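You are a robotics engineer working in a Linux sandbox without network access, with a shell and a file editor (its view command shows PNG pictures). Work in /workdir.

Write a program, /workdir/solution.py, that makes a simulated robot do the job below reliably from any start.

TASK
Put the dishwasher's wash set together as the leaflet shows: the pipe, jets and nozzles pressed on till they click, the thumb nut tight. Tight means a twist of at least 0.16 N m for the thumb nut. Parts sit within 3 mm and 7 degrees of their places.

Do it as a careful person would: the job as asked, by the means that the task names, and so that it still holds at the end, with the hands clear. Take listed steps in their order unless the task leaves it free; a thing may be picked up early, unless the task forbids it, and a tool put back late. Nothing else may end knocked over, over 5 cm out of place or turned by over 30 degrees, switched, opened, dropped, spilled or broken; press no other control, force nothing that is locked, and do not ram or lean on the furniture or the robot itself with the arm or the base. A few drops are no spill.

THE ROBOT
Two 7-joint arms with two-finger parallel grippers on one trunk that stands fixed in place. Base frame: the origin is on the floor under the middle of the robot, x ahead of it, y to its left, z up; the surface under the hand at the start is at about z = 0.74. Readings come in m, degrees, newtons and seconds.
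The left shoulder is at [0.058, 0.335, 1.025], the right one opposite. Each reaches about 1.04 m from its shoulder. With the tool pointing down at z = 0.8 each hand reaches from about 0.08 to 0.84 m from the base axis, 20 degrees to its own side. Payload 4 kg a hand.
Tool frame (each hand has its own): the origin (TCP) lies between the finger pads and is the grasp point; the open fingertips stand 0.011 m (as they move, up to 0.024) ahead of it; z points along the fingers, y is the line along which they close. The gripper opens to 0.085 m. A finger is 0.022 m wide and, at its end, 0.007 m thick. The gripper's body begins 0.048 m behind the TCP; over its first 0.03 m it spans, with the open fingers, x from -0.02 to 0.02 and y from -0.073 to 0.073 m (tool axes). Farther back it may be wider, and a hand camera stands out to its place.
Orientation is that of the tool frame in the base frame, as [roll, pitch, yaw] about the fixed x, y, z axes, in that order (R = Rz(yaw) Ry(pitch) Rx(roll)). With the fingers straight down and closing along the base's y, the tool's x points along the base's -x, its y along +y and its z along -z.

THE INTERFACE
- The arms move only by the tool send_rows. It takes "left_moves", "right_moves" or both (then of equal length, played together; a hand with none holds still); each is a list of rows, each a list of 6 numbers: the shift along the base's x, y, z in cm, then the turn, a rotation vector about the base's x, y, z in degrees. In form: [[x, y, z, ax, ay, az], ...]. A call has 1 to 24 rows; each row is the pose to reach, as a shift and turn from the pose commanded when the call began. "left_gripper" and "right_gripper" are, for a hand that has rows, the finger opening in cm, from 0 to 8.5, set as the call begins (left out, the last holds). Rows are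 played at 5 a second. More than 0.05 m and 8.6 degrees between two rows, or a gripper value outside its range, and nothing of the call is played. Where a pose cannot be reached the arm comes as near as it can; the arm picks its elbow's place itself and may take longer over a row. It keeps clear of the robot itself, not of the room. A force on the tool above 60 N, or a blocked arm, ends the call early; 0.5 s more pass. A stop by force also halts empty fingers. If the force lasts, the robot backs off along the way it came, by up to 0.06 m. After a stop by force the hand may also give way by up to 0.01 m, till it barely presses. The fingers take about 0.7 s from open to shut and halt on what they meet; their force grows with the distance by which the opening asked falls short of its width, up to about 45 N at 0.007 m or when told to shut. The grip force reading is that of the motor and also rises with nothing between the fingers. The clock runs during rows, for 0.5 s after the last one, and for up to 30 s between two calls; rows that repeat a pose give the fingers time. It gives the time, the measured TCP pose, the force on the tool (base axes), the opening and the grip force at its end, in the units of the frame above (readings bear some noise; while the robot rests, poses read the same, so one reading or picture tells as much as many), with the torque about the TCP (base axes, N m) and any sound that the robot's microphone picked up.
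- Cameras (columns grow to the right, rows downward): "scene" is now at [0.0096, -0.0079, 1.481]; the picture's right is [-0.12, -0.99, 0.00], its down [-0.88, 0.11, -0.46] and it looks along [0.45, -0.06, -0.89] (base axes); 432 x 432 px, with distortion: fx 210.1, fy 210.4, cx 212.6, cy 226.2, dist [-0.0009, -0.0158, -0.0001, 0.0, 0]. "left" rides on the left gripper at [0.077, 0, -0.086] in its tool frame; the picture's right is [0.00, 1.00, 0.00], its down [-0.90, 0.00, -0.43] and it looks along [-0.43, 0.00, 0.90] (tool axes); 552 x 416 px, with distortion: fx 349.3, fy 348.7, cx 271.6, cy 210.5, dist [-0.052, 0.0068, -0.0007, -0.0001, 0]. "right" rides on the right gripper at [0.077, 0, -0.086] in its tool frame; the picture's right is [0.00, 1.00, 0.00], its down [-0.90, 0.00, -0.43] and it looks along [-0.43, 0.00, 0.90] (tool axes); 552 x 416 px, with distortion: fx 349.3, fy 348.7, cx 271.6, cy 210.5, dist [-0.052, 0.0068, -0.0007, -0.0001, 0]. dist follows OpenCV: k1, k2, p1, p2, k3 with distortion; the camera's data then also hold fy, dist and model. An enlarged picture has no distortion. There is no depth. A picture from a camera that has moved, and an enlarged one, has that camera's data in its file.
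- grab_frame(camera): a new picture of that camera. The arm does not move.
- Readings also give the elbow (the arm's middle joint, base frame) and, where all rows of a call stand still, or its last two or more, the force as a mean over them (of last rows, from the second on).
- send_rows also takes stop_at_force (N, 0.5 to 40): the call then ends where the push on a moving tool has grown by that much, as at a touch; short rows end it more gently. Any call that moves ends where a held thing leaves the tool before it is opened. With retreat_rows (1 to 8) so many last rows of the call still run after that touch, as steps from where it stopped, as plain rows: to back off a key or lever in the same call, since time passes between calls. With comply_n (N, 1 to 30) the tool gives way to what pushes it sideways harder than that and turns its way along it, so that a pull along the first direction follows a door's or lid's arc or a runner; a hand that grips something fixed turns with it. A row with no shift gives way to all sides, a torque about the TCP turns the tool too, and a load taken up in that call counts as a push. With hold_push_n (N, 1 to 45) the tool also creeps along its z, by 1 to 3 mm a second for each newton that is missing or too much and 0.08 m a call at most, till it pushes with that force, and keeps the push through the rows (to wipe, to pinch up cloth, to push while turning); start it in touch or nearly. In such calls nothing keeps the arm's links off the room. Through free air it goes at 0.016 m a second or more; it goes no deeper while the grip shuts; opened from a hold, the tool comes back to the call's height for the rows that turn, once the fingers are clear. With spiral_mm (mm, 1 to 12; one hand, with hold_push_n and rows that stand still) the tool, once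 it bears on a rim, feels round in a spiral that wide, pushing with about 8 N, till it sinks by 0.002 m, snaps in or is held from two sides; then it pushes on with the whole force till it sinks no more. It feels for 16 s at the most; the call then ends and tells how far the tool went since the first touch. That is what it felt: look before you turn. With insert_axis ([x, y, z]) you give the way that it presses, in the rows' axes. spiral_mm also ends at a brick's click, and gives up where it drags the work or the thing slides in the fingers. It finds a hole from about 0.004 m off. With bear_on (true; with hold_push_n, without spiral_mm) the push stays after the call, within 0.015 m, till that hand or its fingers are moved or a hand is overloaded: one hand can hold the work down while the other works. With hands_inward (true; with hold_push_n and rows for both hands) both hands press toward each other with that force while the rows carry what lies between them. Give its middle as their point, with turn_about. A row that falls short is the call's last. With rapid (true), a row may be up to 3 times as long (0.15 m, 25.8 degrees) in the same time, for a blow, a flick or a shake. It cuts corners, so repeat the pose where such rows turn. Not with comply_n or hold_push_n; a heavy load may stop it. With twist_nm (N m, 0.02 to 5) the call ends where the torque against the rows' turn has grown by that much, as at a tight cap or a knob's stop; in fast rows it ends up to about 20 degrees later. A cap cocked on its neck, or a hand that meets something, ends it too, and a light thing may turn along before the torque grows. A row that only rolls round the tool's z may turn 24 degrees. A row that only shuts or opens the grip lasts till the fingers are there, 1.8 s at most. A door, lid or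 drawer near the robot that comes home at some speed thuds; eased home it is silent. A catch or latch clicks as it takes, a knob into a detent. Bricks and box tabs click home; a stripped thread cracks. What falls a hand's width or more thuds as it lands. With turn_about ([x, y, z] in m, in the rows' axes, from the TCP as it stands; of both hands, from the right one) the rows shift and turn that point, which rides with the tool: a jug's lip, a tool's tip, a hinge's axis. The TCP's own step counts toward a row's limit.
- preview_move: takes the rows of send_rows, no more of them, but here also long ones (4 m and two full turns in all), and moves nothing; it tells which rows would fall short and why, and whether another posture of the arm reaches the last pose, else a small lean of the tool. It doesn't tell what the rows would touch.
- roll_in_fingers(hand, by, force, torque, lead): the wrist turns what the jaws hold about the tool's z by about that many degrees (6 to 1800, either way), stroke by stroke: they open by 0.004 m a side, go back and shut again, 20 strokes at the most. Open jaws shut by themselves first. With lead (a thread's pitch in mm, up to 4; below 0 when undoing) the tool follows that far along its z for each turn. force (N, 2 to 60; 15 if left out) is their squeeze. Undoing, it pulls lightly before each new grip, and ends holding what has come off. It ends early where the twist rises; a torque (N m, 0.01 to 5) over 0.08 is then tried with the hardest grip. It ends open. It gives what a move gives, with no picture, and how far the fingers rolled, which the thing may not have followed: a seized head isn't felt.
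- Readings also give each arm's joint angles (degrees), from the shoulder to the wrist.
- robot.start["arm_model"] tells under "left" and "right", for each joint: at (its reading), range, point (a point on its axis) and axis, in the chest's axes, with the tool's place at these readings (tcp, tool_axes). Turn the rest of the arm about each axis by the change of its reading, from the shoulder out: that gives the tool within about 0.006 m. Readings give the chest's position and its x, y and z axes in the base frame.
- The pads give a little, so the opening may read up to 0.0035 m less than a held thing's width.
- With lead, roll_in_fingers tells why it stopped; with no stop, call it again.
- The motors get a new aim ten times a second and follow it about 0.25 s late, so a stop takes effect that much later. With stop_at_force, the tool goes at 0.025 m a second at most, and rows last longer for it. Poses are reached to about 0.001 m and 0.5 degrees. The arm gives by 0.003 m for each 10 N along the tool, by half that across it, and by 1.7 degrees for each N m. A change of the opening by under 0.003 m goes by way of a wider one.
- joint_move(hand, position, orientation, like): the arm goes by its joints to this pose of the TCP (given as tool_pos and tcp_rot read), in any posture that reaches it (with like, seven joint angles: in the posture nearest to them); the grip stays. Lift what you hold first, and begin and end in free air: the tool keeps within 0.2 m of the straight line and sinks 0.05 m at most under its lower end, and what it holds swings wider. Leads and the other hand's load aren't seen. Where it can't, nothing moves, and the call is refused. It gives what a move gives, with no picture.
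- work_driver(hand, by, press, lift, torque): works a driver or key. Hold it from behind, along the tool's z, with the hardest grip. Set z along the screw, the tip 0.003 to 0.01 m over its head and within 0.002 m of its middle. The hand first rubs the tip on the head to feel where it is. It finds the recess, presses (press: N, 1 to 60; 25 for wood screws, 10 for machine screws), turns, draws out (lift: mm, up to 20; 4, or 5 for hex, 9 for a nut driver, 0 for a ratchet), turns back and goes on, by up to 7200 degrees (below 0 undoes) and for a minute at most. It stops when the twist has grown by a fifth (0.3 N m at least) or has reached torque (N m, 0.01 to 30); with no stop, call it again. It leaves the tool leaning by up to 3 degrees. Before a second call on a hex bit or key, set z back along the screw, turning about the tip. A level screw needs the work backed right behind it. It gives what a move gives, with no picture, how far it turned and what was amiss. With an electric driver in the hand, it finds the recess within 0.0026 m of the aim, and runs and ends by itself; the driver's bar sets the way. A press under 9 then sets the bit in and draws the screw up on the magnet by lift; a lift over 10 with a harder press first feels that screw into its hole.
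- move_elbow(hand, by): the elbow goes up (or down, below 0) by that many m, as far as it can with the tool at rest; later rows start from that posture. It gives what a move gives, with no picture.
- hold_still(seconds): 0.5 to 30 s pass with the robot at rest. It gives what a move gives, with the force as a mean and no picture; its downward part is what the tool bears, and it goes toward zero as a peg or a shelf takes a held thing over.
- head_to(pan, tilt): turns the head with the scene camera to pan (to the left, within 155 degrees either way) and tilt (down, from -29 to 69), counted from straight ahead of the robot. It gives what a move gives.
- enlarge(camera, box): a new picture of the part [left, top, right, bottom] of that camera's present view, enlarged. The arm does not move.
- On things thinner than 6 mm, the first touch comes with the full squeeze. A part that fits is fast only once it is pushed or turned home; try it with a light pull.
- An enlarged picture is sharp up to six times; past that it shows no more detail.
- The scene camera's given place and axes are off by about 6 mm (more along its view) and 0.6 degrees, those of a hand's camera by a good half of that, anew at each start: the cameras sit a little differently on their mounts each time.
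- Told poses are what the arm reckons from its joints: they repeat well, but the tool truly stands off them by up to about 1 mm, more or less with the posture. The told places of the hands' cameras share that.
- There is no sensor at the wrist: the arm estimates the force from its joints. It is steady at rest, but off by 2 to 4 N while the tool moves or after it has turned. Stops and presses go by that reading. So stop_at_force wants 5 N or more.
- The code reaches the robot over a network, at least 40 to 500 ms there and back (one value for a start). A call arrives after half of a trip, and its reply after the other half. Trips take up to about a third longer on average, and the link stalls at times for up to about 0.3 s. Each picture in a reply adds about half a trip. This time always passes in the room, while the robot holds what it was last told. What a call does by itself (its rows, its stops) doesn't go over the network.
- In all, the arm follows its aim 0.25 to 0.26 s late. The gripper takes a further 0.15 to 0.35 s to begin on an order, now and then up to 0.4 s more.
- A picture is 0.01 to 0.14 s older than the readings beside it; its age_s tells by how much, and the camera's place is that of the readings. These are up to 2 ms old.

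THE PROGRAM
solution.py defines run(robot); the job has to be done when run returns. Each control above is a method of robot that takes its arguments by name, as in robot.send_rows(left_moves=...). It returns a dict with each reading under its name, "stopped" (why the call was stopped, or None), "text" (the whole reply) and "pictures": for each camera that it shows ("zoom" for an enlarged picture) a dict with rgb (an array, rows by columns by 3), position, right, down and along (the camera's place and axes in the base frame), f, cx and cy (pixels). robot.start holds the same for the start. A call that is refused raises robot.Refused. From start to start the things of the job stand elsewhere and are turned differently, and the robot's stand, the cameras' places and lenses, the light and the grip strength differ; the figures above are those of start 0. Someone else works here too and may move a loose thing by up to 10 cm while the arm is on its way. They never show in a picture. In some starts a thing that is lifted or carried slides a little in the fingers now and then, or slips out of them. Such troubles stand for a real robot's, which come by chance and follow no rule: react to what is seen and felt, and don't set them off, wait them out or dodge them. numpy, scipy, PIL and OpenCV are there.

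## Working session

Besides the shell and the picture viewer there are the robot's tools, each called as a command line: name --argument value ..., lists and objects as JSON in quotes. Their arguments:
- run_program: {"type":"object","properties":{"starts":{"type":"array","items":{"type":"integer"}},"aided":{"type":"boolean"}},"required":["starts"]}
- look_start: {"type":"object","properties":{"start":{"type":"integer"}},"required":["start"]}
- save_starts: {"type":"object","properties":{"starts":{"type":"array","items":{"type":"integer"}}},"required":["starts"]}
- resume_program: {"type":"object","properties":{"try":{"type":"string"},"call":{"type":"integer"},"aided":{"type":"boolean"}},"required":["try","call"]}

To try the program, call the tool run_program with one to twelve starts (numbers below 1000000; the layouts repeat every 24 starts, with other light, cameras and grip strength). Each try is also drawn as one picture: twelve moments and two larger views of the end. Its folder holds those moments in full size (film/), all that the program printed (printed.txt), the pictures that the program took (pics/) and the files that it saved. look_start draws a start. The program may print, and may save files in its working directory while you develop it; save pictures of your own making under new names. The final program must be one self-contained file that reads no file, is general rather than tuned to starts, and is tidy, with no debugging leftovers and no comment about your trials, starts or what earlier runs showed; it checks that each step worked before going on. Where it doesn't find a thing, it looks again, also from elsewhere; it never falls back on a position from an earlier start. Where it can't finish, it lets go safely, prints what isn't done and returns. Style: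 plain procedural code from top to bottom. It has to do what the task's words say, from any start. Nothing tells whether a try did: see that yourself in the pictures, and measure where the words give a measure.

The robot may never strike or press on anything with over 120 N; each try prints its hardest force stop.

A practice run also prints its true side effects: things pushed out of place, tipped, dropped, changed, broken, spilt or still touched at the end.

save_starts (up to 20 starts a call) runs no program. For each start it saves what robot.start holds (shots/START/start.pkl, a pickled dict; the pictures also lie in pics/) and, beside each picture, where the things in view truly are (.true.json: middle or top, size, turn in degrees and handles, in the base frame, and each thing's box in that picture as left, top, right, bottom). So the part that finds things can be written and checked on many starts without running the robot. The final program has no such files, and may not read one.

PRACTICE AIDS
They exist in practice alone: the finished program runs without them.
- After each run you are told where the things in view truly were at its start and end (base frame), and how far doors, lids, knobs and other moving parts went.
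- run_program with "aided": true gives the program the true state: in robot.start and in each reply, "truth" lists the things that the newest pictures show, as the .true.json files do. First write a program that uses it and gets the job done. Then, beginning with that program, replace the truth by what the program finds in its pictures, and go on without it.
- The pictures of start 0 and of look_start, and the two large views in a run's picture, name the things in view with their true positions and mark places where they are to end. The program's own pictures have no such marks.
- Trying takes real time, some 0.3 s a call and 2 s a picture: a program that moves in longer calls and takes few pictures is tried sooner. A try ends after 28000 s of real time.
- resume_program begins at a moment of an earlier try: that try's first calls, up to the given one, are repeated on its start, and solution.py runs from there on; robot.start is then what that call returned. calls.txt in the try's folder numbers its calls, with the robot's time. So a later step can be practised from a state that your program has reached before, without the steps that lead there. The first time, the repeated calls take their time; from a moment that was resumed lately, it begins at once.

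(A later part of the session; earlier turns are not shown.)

View /tmp/a.png

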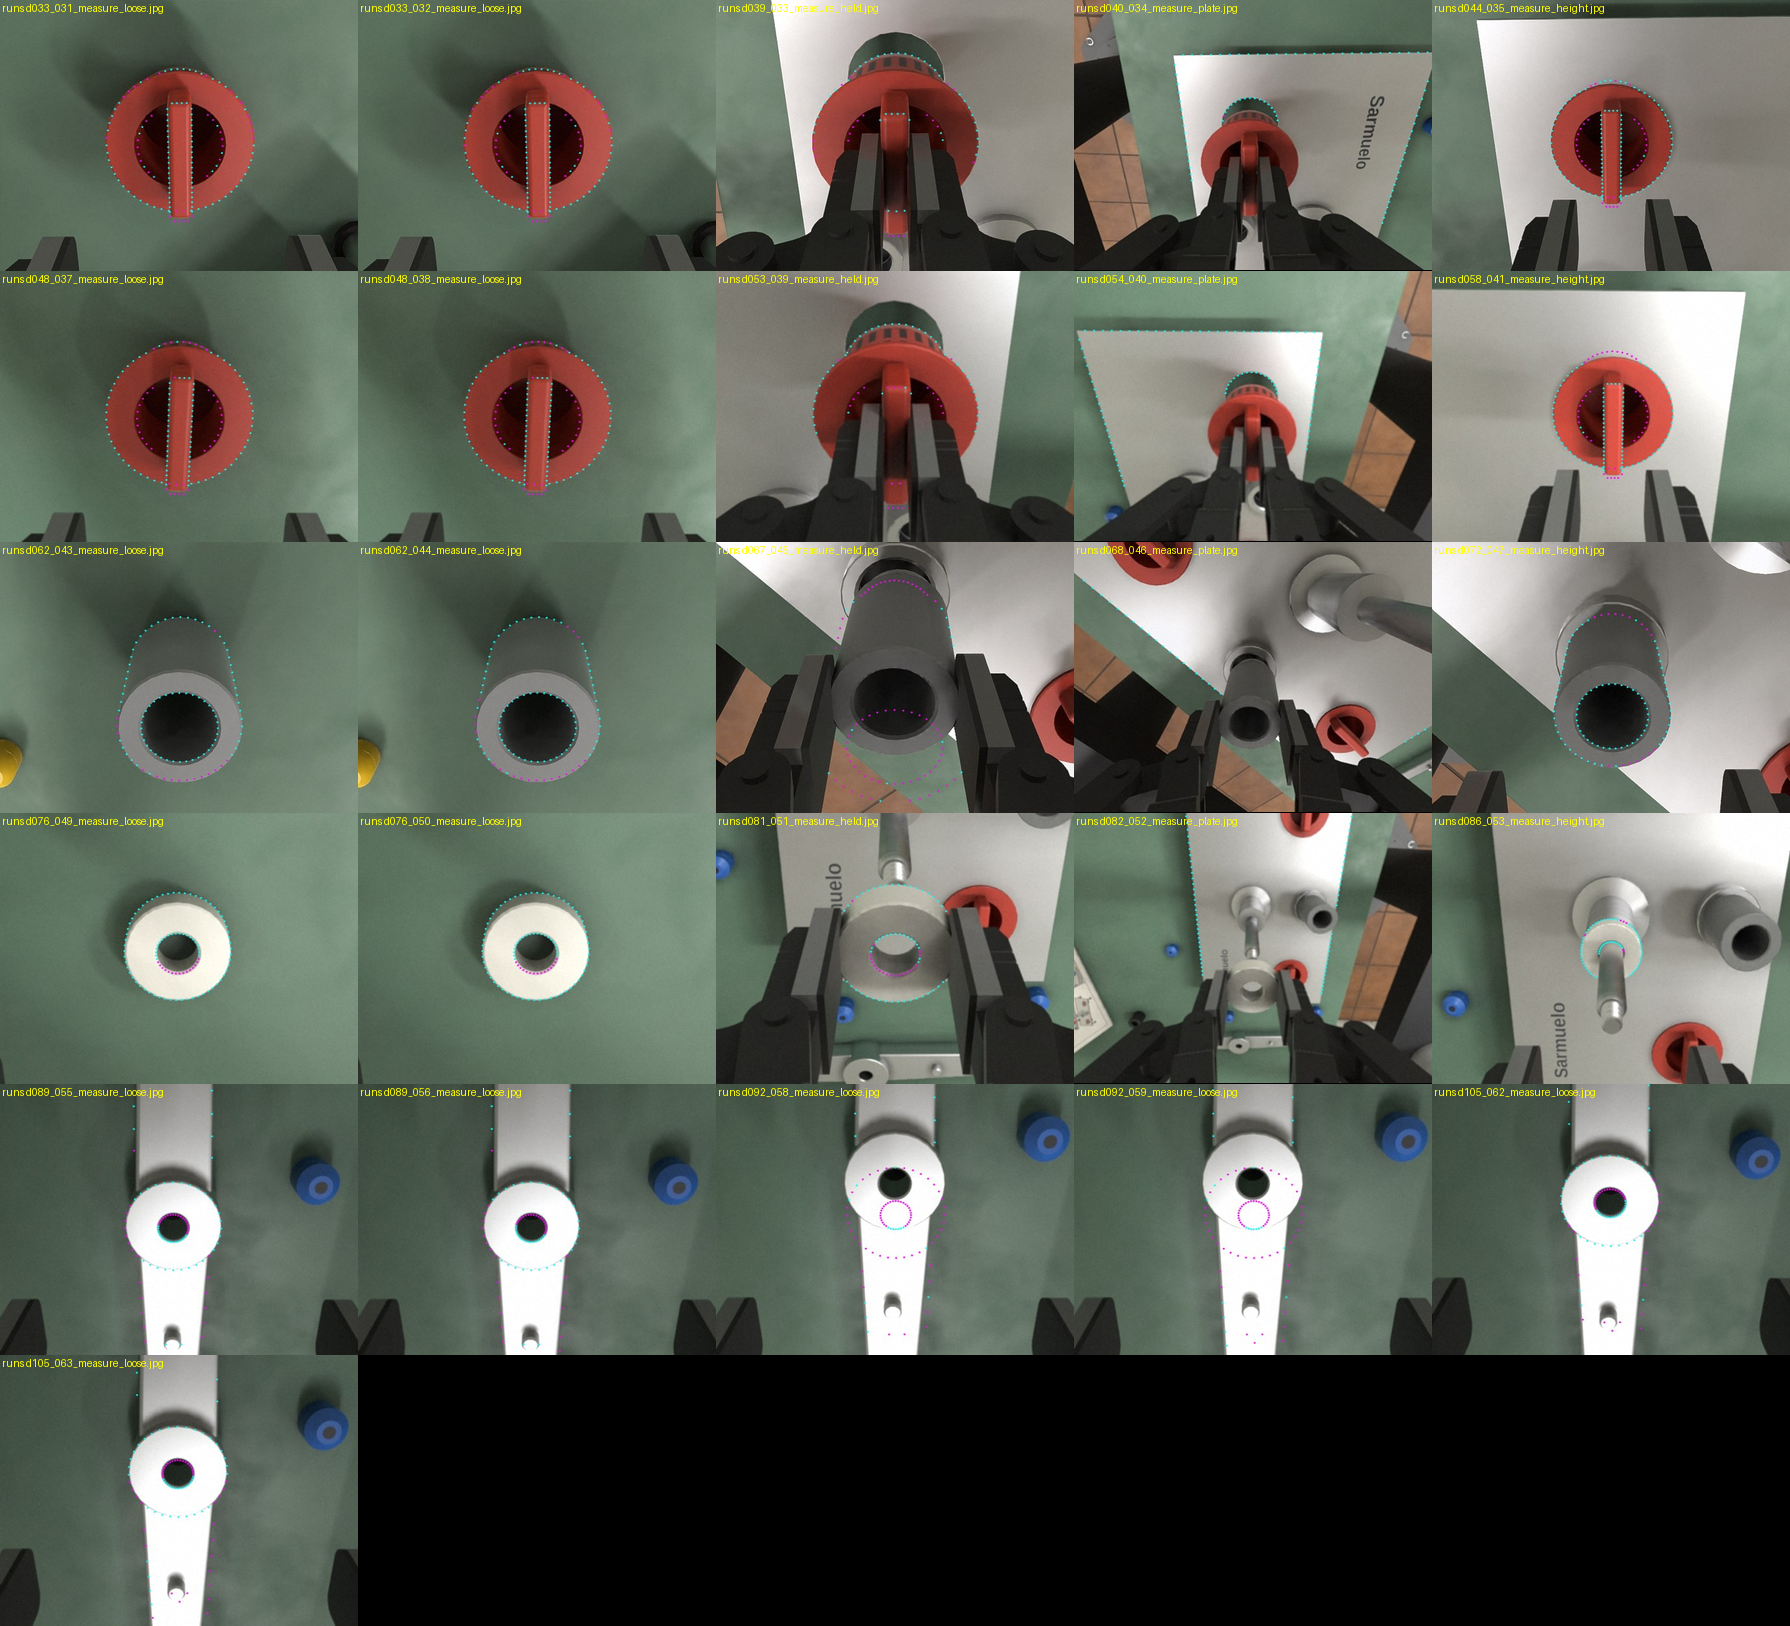

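```bash
cd /workdir && wc -l src/*.py && cat src/1_geometry.py src/2_pictures.py
```

```text
  227 src/1_geometry.py
  255 src/2_pictures.py
  208 src/3_finding.py
  208 src/4_motion.py
  110 src/5_survey.py
  135 src/6_planning.py
  178 src/7_handling.py
   51 src/8_job.py
   54 src/9_debug.py
 1426 total
"""Put the dishwasher's wash set together with a two-armed robot.

The head camera surveys the table. Each hand camera is calibrated on the sump plate and then
measures every part before it is gripped, while it is held and after it has been seated.

Lengths are in metres and angles in degrees; only the drawings of the things are in millimetres.
A hand's pose is [x, y, z, yaw, tilt]: yaw is the direction of its camera side, and a positive tilt
swings the fingers toward that side. A thing's place is a 4 x 4 frame at the middle of its
underside; the plate's frame is at the middle of its top, with x along its length.
"""
import cv2
import numpy as np
from scipy import ndimage
from scipy.spatial.transform import Rotation

MM = 0.001
TABLE_Z = 0.74
SIDE = {"left": 1, "right": -1}
SHOULDER = {hand: np.array([0.058, 0.335 * side, 1.025]) for hand, side in SIDE.items()}
UPPER_ARM, FOREARM, WRIST_TO_TCP = 0.4208, 0.3143, 0.3095
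CAMERA_POSITION, CAMERA_PITCH = (0.077, 0.0, -0.086), 25.5
WIDE_OPEN = 0.085
FINGER_PLAY = 0.012
HOVER = 0.07
AMPLE_ROOM = 0.03
WALL_GAP = 0.2

PLATE_HEIGHT = 49 * MM
SPINDLE = (0, 20)
SOCKET = (0, -58)
HOLES = [(-110, -40), (110, -40)]

# body: (radius, height) profiles of the turned pieces; marks: circles that show on the top;
# bar: half length, half width at the hub and at the end, height; studs: distances from the hub;
# grip: width, and height of the fingertips; entry: how far the part travels into its seat;
# seat: how high its underside then is above the plate.
PARTS = {
    "basket": dict(body=[[(19, 0), (21.3, 3), (21.3, 35)], [(27.7, 35.5), (27.7, 38.2)]],
                   marks=[(16, 38.4)], colour="red", grip=(9, 42), entry=35, seat=-35),
    "pipe": dict(body=[[(13, 0), (13, 13)], [(16.9, 13), (16.9, 61), (16, 62)]],
                 marks=[(10.3, 62)], colour="grey", grip=(34, 34), entry=10, seat=1.5, clicks=True),
    "ring": dict(body=[[(15.3, 0), (16, 0.7), (16, 9.3), (15.3, 10)]],
                 marks=[(6.5, 10)], colour="white", grip=(32, 1.5), entry=91, seat=69),
    "wash arm": dict(body=[[(21, 0), (21, 24)]], marks=[(20.8, 23.7), (6.5, 24)], colour="steel",
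                     bar=(150, 16.5, 12, 16), studs=(65, 125), stud=(4, 23), slant=12, grip=(42, 9), entry=81, seat=79),
    "jet": dict(body=[[(9.4, 0.2), (9.55, 12.6), (4.7, 17)]],
                marks=[(2.85, 17)], colour="blue", grip=(19, 2.5), entry=7, seat=95, clicks=True),
    "spacer": dict(body=[[(11.3, 0), (12, 0.7), (12, 23.3), (11.3, 24)]],
                   marks=[(6.5, 24)], colour="black", grip=(24, 8), entry=57, seat=103),
    "rinse arm": dict(body=[[(16, 0), (16, 18)]], marks=[(15.8, 17.7), (6.5, 18)], colour="steel",
                      bar=(140, 7, 7, 14), studs=(58, 112), stud=(3, 21), slant=25, grip=(32, 3), entry=33, seat=127),
    "nozzle": dict(body=[[(6.9, 0.2), (7.05, 12.4), (3.4, 16.8)]],
                   marks=[(2.07, 16.8)], colour="yellow", grip=(14, 2.5), entry=7, seat=141, clicks=True),
    "nut": dict(body=[[(8.5, 0), (8.5, 5)], [(14.5, 5), (14.5, 15), (13.8, 15.6)]],
                marks=[(14, 15.5), (4.35, 15.6)], colour="yellow", grip=(29, 5), entry=6, seat=154),
}
ARMS = {"wash arm": 0, "rinse arm": 90}
CARRIER = {"jet": "wash arm", "nozzle": "rinse arm"}
STEPS = [(kind, index) for kind in PARTS for index in range({"basket": 2, "jet": 4, "nozzle": 4}.get(kind, 1))]
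HANDLE = (22, 4.5, 38, 56)

# What the program knows at the moment; run() fills it.
world = {}


# ---------------------------------------------------------------- frames and shapes

def wrap(angle, period=360):
    return (angle + period / 2) % period - period / 2


def heading(vector):
    return np.degrees(np.arctan2(vector[1], vector[0]))


def toward(angle):
    angle = np.radians(angle)
    return np.stack([np.cos(angle), np.sin(angle), 0 * angle], -1)


def unit(vectors):
    return vectors / (np.linalg.norm(vectors, axis=-1, keepdims=True) + 1e-12)


def frame(position=(0, 0, 0), yaw=0.0, pitch=0.0):
    (cy, cp), (sy, sp) = np.cos(np.radians([yaw, pitch])), np.sin(np.radians([yaw, pitch]))
    return np.array([[cy * cp, -sy, -cy * sp, position[0]], [sy * cp, cy, -sy * sp, position[1]],
                     [sp, 0, cp, position[2]], [0, 0, 0, 1]])


def nudge(shift=(0, 0, 0), turn=(0, 0, 0)):
    """The frame of a shift and a rotation vector."""
    result = frame(shift)
    result[:3, :3] = Rotation.from_rotvec(turn, degrees=True).as_matrix()
    return result


def moved(place, points):
    return np.asarray(points) @ place[:3, :3].T + place[:3, 3]


def tool_frame(pose):
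    return frame(pose[:3], pose[3], pose[4]) * [1, -1, -1, 1]


def pose_of(tool):
    return np.array([*tool[:3, 3], heading([-tool[1, 1], tool[0, 1]]), heading([-tool[2, 2], tool[2, 0]])])


def raised(pose, height):
    return pose + [0, 0, height, 0, 0]


def between(a, b, step):
    a, b = np.array(a, float), np.array(b, float)
    return np.linspace(a, b, 2 + int(np.linalg.norm(b - a, axis=-1).max() / step))


def turned(profile, centre=(0, 0)):
    """Surface points of a convex turned piece."""
    rings = np.vstack([between(a, b, 6) for a, b in zip(profile, profile[1:] + [(2, profile[-1][1])])])
    return np.vstack([r * toward(np.arange(0, 360, 10)) + [*centre, z] for r, z in rings]) * MM


def bar(length, near, far, bottom, top):
    """Surface points of a bar along x that tapers from its middle to both ends."""
    sections = [[(x, -w, bottom), (x, -w, top), (x, w, top), (x, w, bottom)]
                for x, w in [(-length, far), (0, near), (length, far)]]
    rails = np.vstack([between(a, b, 6) for a, b in zip(sections, sections[1:])])
    return np.vstack([between(rails[:, i], rails[:, i + 1], 6) for i in range(3)]).reshape(-1, 3) * MM


def on_leaflet(across, up):
    """Points on the leaflet's leaning board, measured from the middle of its lower edge."""
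    across, up = np.meshgrid(across, up)
    return np.stack([0.512 * up, across, 0.859 * up], -1).reshape(-1, 3) * MM


def build_solids():
    """Every thing as a list of convex pieces."""
    solids = {kind: [turned(profile) for profile in part["body"]] for kind, part in PARTS.items()}
    solids["basket"].append(bar(HANDLE[0], HANDLE[1], *HANDLE[1:]))
    for kind in ARMS:
        (length, near, far, top), (radius, height) = PARTS[kind]["bar"], PARTS[kind]["stud"]
        solids[kind].append(bar(length, near, far, 0, top))
        solids[kind] += [turned([(radius, top), (radius, height)], (end * x, 0))
                         for x in PARTS[kind]["studs"] for end in (-1, 1)]
    solids["plate"] = [bar(165, 95, 95, -4, 0), turned([(19, 0), (19, 11)], SOCKET),
                       turned([(15, 0), (15, 69)], SPINDLE), turned([(6, 69), (6, 146), (4, 160)], SPINDLE)]
    solids["plate"] += [turned([(11, -49), (8, -4)], (x, y)) for x in (-150, 150) for y in (-80, 80)]
    solids["leaflet"] = [on_leaflet(np.linspace(-215, 215, 40), np.linspace(0, 305, 28))]
    return solids


SOLIDS = build_solids()


def fingertip(gap):
    """How far the fingertips stand ahead of the TCP at this opening."""
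    return np.sqrt(0.0571 ** 2 - (gap / 2 - 0.0049) ** 2) - 0.0325


def hand_boxes(gap):
    """The hand as boxes [low corner, high corner] in its tool frame, the two pads first."""
    tip, half = fingertip(gap), gap / 2
    fingers = [(0.011, half, half + 0.008, tip - 0.012, tip),
               (0.011, half, half + 0.016, tip - 0.028, tip - 0.012),
               (0.012, half, half + 0.024, tip - 0.04, tip - 0.028),
               (0.02, half, half + 0.032, tip - 0.06, tip - 0.04),
               (0.02, half, min(half + 0.05, 0.075), -0.06, tip - 0.06)]
    boxes = [[(-x, min(side * near, side * far), back), (x, max(side * near, side * far), front)]
             for x, near, far, back, front in fingers for side in (-1, 1)]
    body = [(-0.02, 0.02, 0.062 + 0.14 * gap, -0.1, -0.048), (-0.038, 0.038, 0.038, -0.16, -0.083),
            (-0.046, 0.046, 0.046, -0.36, -0.14), (0.06, 0.1, 0.024, -0.115, -0.078),
            (0.03, 0.07, 0.01, -0.13, -0.098), (0.03, 0.08, 0.047, -0.165, -0.13),
            (-0.058, -0.03, 0.02, -0.12, -0.072)]
    return np.array(boxes + [[(x0, -y, back), (x1, y, front)] for x0, x1, y, back, front in body])


def corners(boxes):
    return np.stack([boxes[:, [i & 1, i >> 1 & 1, i >> 2], [0, 1, 2]] for i in range(8)], 1)


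def arm_surface(hand, elbow, tool):
    """Surface points of the upper arm, the forearm and the hand, drawn generously."""
    wrist, palm = moved(tool, [(0, 0, -WRIST_TO_TCP), (0.015, 0, -0.075)])
    ball = np.vstack([np.cos(a) * toward(np.arange(0, 360, 30)) + [0, 0, np.sin(a)] for a in np.linspace(-1.3, 1.3, 5)])
    links = [(SHOULDER[hand] + 0.075 * ball, elbow + 0.07 * ball), (elbow + 0.07 * ball, wrist + 0.06 * ball),
             (wrist + 0.06 * ball, palm + 0.11 * ball)]
    return [between(a, b, 0.03).reshape(-1, 3) for a, b in links]


def on_plate(hand, xy=(0, 0), height=0, yaw=0):
    """A place on the plate, where this hand has measured it."""
    return world["plate_for"].get(hand, world["plate"]) @ frame(np.array([*xy, height]) * MM, yaw)


def table_height():
    return world["plate"][2, 3] - PLATE_HEIGHT


def of_kind(kind, seated):
    return [thing for thing in world["things"] if thing["kind"] == kind and thing["seated"] == seated]


def nearest_loose(kind, place, within):
    ways = [(np.linalg.norm((thing["place"] - place)[:2, 3]), thing) for thing in of_kind(kind, False)]
    return min(ways + [(within, None)], key=lambda way: way[0])[1]


def bounds_of(kind):
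    return np.array([(points.min(0), points.max(0)) for points in SOLIDS[kind]])


def middle_of(kind, place):
    return moved(place, (0, 0, np.vstack(SOLIDS[kind])[:, 2].max() / 2))


def remember(kind, place, seated=False):
    world["things"].append(dict(kind=kind, place=place, seated=seated))
    return world["things"][-1]


def forget(thing):
    world["things"] = [other for other in world["things"] if other is not thing]


# ---------------------------------------------------------------- readings and pictures

def command(name, **arguments):
    reply = getattr(world["robot"], name)(**arguments)
    dbg_call(name, arguments, reply)  #dbg
    if "left_tool_pos" in reply:
        world["reading"] = reply
    return reply


def reading(hand, name):
    return np.array(world["reading"][hand + "_" + name], float)


def wrist_roll(hand):
    return -SIDE[hand] * reading(hand, "joint angles")[6]


def tool_now(hand):
    tool = frame(reading(hand, "tool_pos"))
    tool[:3, :3] = Rotation.from_euler("xyz", reading(hand, "tcp_rot"), degrees=True).as_matrix()
    return tool


def camera_frame(view, correction):
    """Where the camera truly is: the correction holds its shift and turn on its mount, then the
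    lean of what carries it."""
    carrier = view["carrier"].copy()
    carrier[:3, :3] = nudge(turn=correction[6:])[:3, :3] @ carrier[:3, :3]
    return carrier @ view["mount"] @ nudge(correction[:3], correction[3:6])


def corrected(view, correction=None):
    correction = world["correction"][view["camera"]] if correction is None else correction
    return dict(view, frame=camera_frame(view, correction))


def hand_view(hand, tool, gap=WIDE_OPEN):
    """The hand camera's view from this tool frame, still without a picture."""
    lens = world["robot"].start["pictures"][hand]
    mount = frame(CAMERA_POSITION, 0, CAMERA_PITCH) @ frame(yaw=90)
    return corrected(dict(camera=hand, carrier=tool, mount=mount, f=lens["f"], size=lens["rgb"].shape[1::-1],
                          centre=np.array([lens["cx"], lens["cy"]]) - 0.5, robot=list(moved(tool, corners(hand_boxes(gap)[:11])))))


def take_picture(camera, box=None):
    """A new view, free of distortion; with a box, an enlarged one."""
    if box is None:
        picture = command("grab_frame", camera=camera)["pictures"][camera]
    else:
        picture = command("enlarge", camera=camera, box=[int(round(v)) for v in box])["pictures"]["zoom"]
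    rgb, f, centre = np.ascontiguousarray(picture["rgb"]), picture["f"], np.array([picture["cx"], picture["cy"]]) - 0.5
    if "dist" in picture:
        lens, ideal = (np.array([[f, 0, centre[0]], [0, fy, centre[1]], [0, 0, 1]]) for fy in (picture["fy"], f))
        maps = cv2.initUndistortRectifyMap(lens, np.array(picture["dist"], float), None, ideal, rgb.shape[1::-1], cv2.CV_32F)
        rgb = cv2.remap(rgb, *maps, cv2.INTER_CUBIC, borderMode=cv2.BORDER_REPLICATE)
    if camera == "scene":
        view = dict(camera=camera, carrier=frame(picture["position"]), mount=frame(), robot=[])
        view["carrier"][:3, :3] = np.transpose([picture["right"], picture["down"], picture["along"]])
    else:
        view = hand_view(camera, tool_now(camera), reading(camera, "finger_gap"))
    for hand in SIDE:
        if hand != camera:
            view["robot"] += arm_surface(hand, reading(hand, "elbow"), tool_now(hand))
    return corrected(dict(view, rgb=rgb, f=f, centre=centre, size=rgb.shape[1::-1]))


def take_close_up(hand, point, radius):
    """An enlarged view of what lies within this radius of a point."""
    view = hand_view(hand, tool_now(hand))
    size = np.array(view["size"])
    half = size * np.clip(radius * pixels_per_metre(view, point) / size[1], 0.1, 0.5)
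    middle = np.clip(project(view, point), half, size - half)
    return take_picture(hand, [*(middle - half), *(middle + half)])


def project(view, points):
    local = (points - view["frame"][:3, 3]) @ view["frame"][:3, :3]
    return view["centre"] + view["f"] * local[..., :2] / np.maximum(local[..., 2:], 0.002)


def back_project(view, pixels, height):
    rays = np.insert((np.asarray(pixels, float) - view["centre"]) / view["f"], 2, 1, axis=-1) @ view["frame"][:3, :3].T
    return view["frame"][:3, 3] + rays * (height - view["frame"][2, 3]) / np.minimum(rays[..., 2:], -0.05)


def pixels_per_metre(view, point):
    return view["f"] / np.linalg.norm(point - view["frame"][:3, 3])


def sample(image, pixels):
    """The image's values at these pixels, and 0 outside it."""
    grid = np.clip(pixels, -9, 30000).reshape(-1, pixels.shape[-2], 2).astype(np.float32)
    values = np.concatenate([cv2.remap(image, grid[i:i + 30000], None, cv2.INTER_LINEAR) for i in range(0, len(grid), 30000)])
    return values.reshape(pixels.shape[:-1] + image.shape[2:])


def blank_out(image, view, solids, margin=0.0):
    """Set the image to 0 where these convex solids show in it."""
    for points in solids:
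        points = points[(points - view["frame"][:3, 3]) @ view["frame"][:3, 2] > 0.02]
        if len(points) > 2:
            hull = cv2.convexHull(np.round(np.clip(project(view, points), -20000, 20000)).astype(np.int32))
            cv2.fillConvexPoly(image, hull, 0)
            cv2.polylines(image, [hull], True, 0, 1 + int(2 * margin * pixels_per_metre(view, points.mean(0))))
    return image


def solids_of(things):
    return [moved(thing["place"], points) for thing in things for points in SOLIDS[thing["kind"]]]


def open_sight(view, solids=(), margin=0.0005):
    """1 where neither the robot nor these solids are in the way."""
    sight = np.pad(np.ones((view["size"][1] - 8, view["size"][0] - 8), np.float32), 4)
    return blank_out(sight, view, [*view["robot"], *solids], margin)


# ---------------------------------------------------------------- fitting edges
# An outline is an array of tiny segments, each a pair of points on an edge.

def circle_outline(radius, height, centre=(0, 0), count=36):
    angles = np.linspace(0, 360, count, endpoint=False)[:, None] + [0, 0.1]
    return (radius * toward(angles) + [*centre, height]) * MM


def line_outline(a, b, step):
    points = between(a, b, step)[1:-1]
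    return np.stack([points, points + 1e-3 * (np.array(b) - a)], 1) * MM


def rectangle_outline(x, y, height, step):
    points = [(-x, -y, height), (x, -y, height), (x, y, height), (-x, y, height)]
    return np.vstack([line_outline(points[i - 1], points[i], step) for i in range(4)])


def plate_outline():
    return np.vstack([rectangle_outline(165, 95, 0, 7)] + [circle_outline(22.7, 0, hole) for hole in HOLES])


def bar_outline(kind):
    """The edges of a spray arm's top, away from its hub."""
    length, near, far, top = PARTS[kind]["bar"]
    edges = []
    for end in (-1, 1):
        edges += [line_outline((end * 26, side * near, top), (end * (length - 8), side * far, top), 3) for side in (-1, 1)]
        edges += [circle_outline(*PARTS[kind]["stud"], (end * x, 0), 10) for x in PARTS[kind]["studs"]]
    return np.vstack(edges)


def silhouette(view, kind, place, count=60):
    """The outline that a part's turned body shows against its background, in the part's own frame."""
    pixels = [project(view, moved(place, points)).astype(np.float32) for points in SOLIDS[kind][:len(PARTS[kind]["body"])]]
    hulls = [cv2.convexHull(points, returnPoints=False)[:, 0] for points in pixels]
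    segments = []
    for i, hull in enumerate(hulls):
        loop = np.append(hull, hull[0])
        way = np.append(0, np.cumsum(np.linalg.norm(np.diff(pixels[i][loop], axis=0), axis=1)))
        stops = way[-1] * (np.arange(count)[:, None] + [0, 0.2]) / count
        for segment in np.stack([np.interp(stops, way, axis) for axis in SOLIDS[kind][i][loop].T], -1):
            pixel = tuple(map(float, project(view, moved(place, segment[0]))))
            if all(cv2.pointPolygonTest(pixels[j][hulls[j]], pixel, False) < 0 for j in range(len(hulls)) if j != i):
                segments.append(segment)
    return np.array(segments)


def part_outline(view, kind, place):
    """The edges of a part that can be relied on; the sides of steel parts mirror their surroundings."""
    edges = [bar_outline(kind)[::3] if kind in ARMS else silhouette(view, kind, place)]
    eye = moved(np.linalg.inv(place), view["frame"][:3, 3])
    if unit(eye)[2] > 0.3:
        edges += [circle_outline(*mark) for mark in PARTS[kind]["marks"]]
        if kind == "basket":
            edges[-1] = edges[-1][np.abs(edges[-1][:, 0, 1]) > 9 * MM]
            edges.append(rectangle_outline(HANDLE[0], HANDLE[1] - 0.5, HANDLE[3], 2))
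    return np.vstack(edges)


def in_sight(view, outline, place, solids=()):
    return outline[sample(open_sight(view, solids), project(view, moved(place, outline[:, 0]))) > 0.99]


def edge_agreement(view, outline, places, blur):
    """For each place, how well the outline lies along edges of the picture (1 at best)."""
    image = cv2.GaussianBlur(np.sqrt(view["rgb"].astype(np.float32) + 4), (0, 0), blur)
    dx, dy = (cv2.Sobel(image, -1, *order) * blur / 8 for order in [(1, 0), (0, 1)])
    xx, yy, xy = (dx * dx).sum(2), (dy * dy).sum(2), (dx * dy).sum(2)
    scale = cv2.dilate(xx + yy, np.ones((2 * int(1.5 * blur) + 1,) * 2)) + 0.2 ** 2
    field = np.dstack([xx - yy, 2 * xy]) / scale[..., None]
    places = np.asarray(places)
    pixels = project(view, np.einsum("pij,nkj->pnki", places[:, :3, :3], outline) + places[:, None, None, :3, 3])
    tx, ty = np.moveaxis(unit(pixels[:, :, 1] - pixels[:, :, 0]), -1, 0)
    values = sample(field, pixels[:, :, 0])
    return (values[..., 0] * (ty * ty - tx * tx) - values[..., 1] * 2 * tx * ty).mean(1)


def nearest_edges(image, segments, window):
    """For each segment in the picture: its normal, the offset to the edge, and whether there is one."""
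    along = unit(segments[:, 1] - segments[:, 0])
    normal = along[:, ::-1] * [1, -1]
    steps = np.arange(-window - 1.5, window + 1.6, 0.5)
    line = segments[:, :1] + steps[:, None] * normal[:, None]
    profile = sum(sample(image, line + shift * along[:, None]) for shift in (-1.5, 0, 1.5)) / 3
    slope = np.linalg.norm(profile[:, 2:] - profile[:, :-2], axis=2)
    before, here, after, steps = slope[:, :-2], slope[:, 1:-1], slope[:, 2:], steps[2:-2]
    merit = np.sqrt(here) * (here >= before) * (here > after) * np.exp(-0.7 * (steps / window) ** 2)
    best = np.arange(len(segments)), merit.argmax(1)
    bend = np.minimum(before[best] - 2 * here[best] + after[best], -1e-6)
    offset = steps[best[1]] + 0.25 * np.clip((before[best] - after[best]) / bend, -1, 1)
    return normal, offset, (merit[best] > 0) & (here[best] > 2.5)


def fit_edges(views, segments, spread, windows):
    """Find the corrections x for which segments(x), one array for each view, lie on edges.

    spread tells how large each correction is likely to be, windows how many pixels are searched
    in each round. Returns x and the share of the segments that ended on an edge."""
    images = [cv2.GaussianBlur(view["rgb"].astype(np.float32), (0, 0), 0.9) for view in views]
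    spread = np.array(spread, float)
    x = np.zeros(len(spread))
    if min(map(len, segments(x))) < 12:
        return x, 0.0
    for window in windows:
        now = segments(x * spread)
        normal, offset, found = map(np.concatenate, zip(*[nearest_edges(*pair, window) for pair in zip(images, now)]))
        shifts = [np.vstack(segments((x + step) * spread)) - np.vstack(now) for step in 0.01 * np.eye(len(x))]
        jacobian = np.transpose([(shift[:, 0] * normal).sum(1) / 0.01 for shift in shifts])
        miss = offset
        for tolerance in window * np.array([1, 0.5, 0.3, 0.2, 0.2]):
            weighted = jacobian.T * found / (1 + (miss / tolerance) ** 2) / (0.4 * window) ** 2
            step = np.linalg.solve(weighted @ jacobian + np.eye(len(x)), weighted @ offset - x)
            miss = offset - jacobian @ step
        x = x + step
    dbg_fit(views, segments(x * spread), found & (np.abs(miss) < 0.6 * windows[-1]))  #dbg
    return x * spread, np.mean(found & (np.abs(miss) < 0.6 * windows[-1]))


def fit_place(view, outline, guesses, freedom):
    """Pick the best of the guessed places and refine it; returns the place and the fit's quality.

    freedom is the likely error of that guess: shifts along its axes, then turns about them."""
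    if len(outline) < 12:
        return guesses[0], 0.0
    scale = MM * pixels_per_metre(view, guesses[len(guesses) // 2][:3, 3])
    guess = guesses[np.argmax(edge_agreement(view, outline, guesses, max(1.0, 0.5 * scale)))]
    windows = np.maximum(scale * np.array([1.5, 1, 0.7]), [3, 2.5, 2])
    x, quality = fit_edges([view], lambda x: [project(view, moved(guess @ nudge(x[:3], x[3:]), outline))], freedom, windows)
    return guess @ nudge(x[:3], x[3:]), quality


def spread_out(place, reach, step):
    steps = np.arange(-reach, reach + step / 2, step)
    return [frame((x, y, 0)) @ place for x in steps for y in steps]
```

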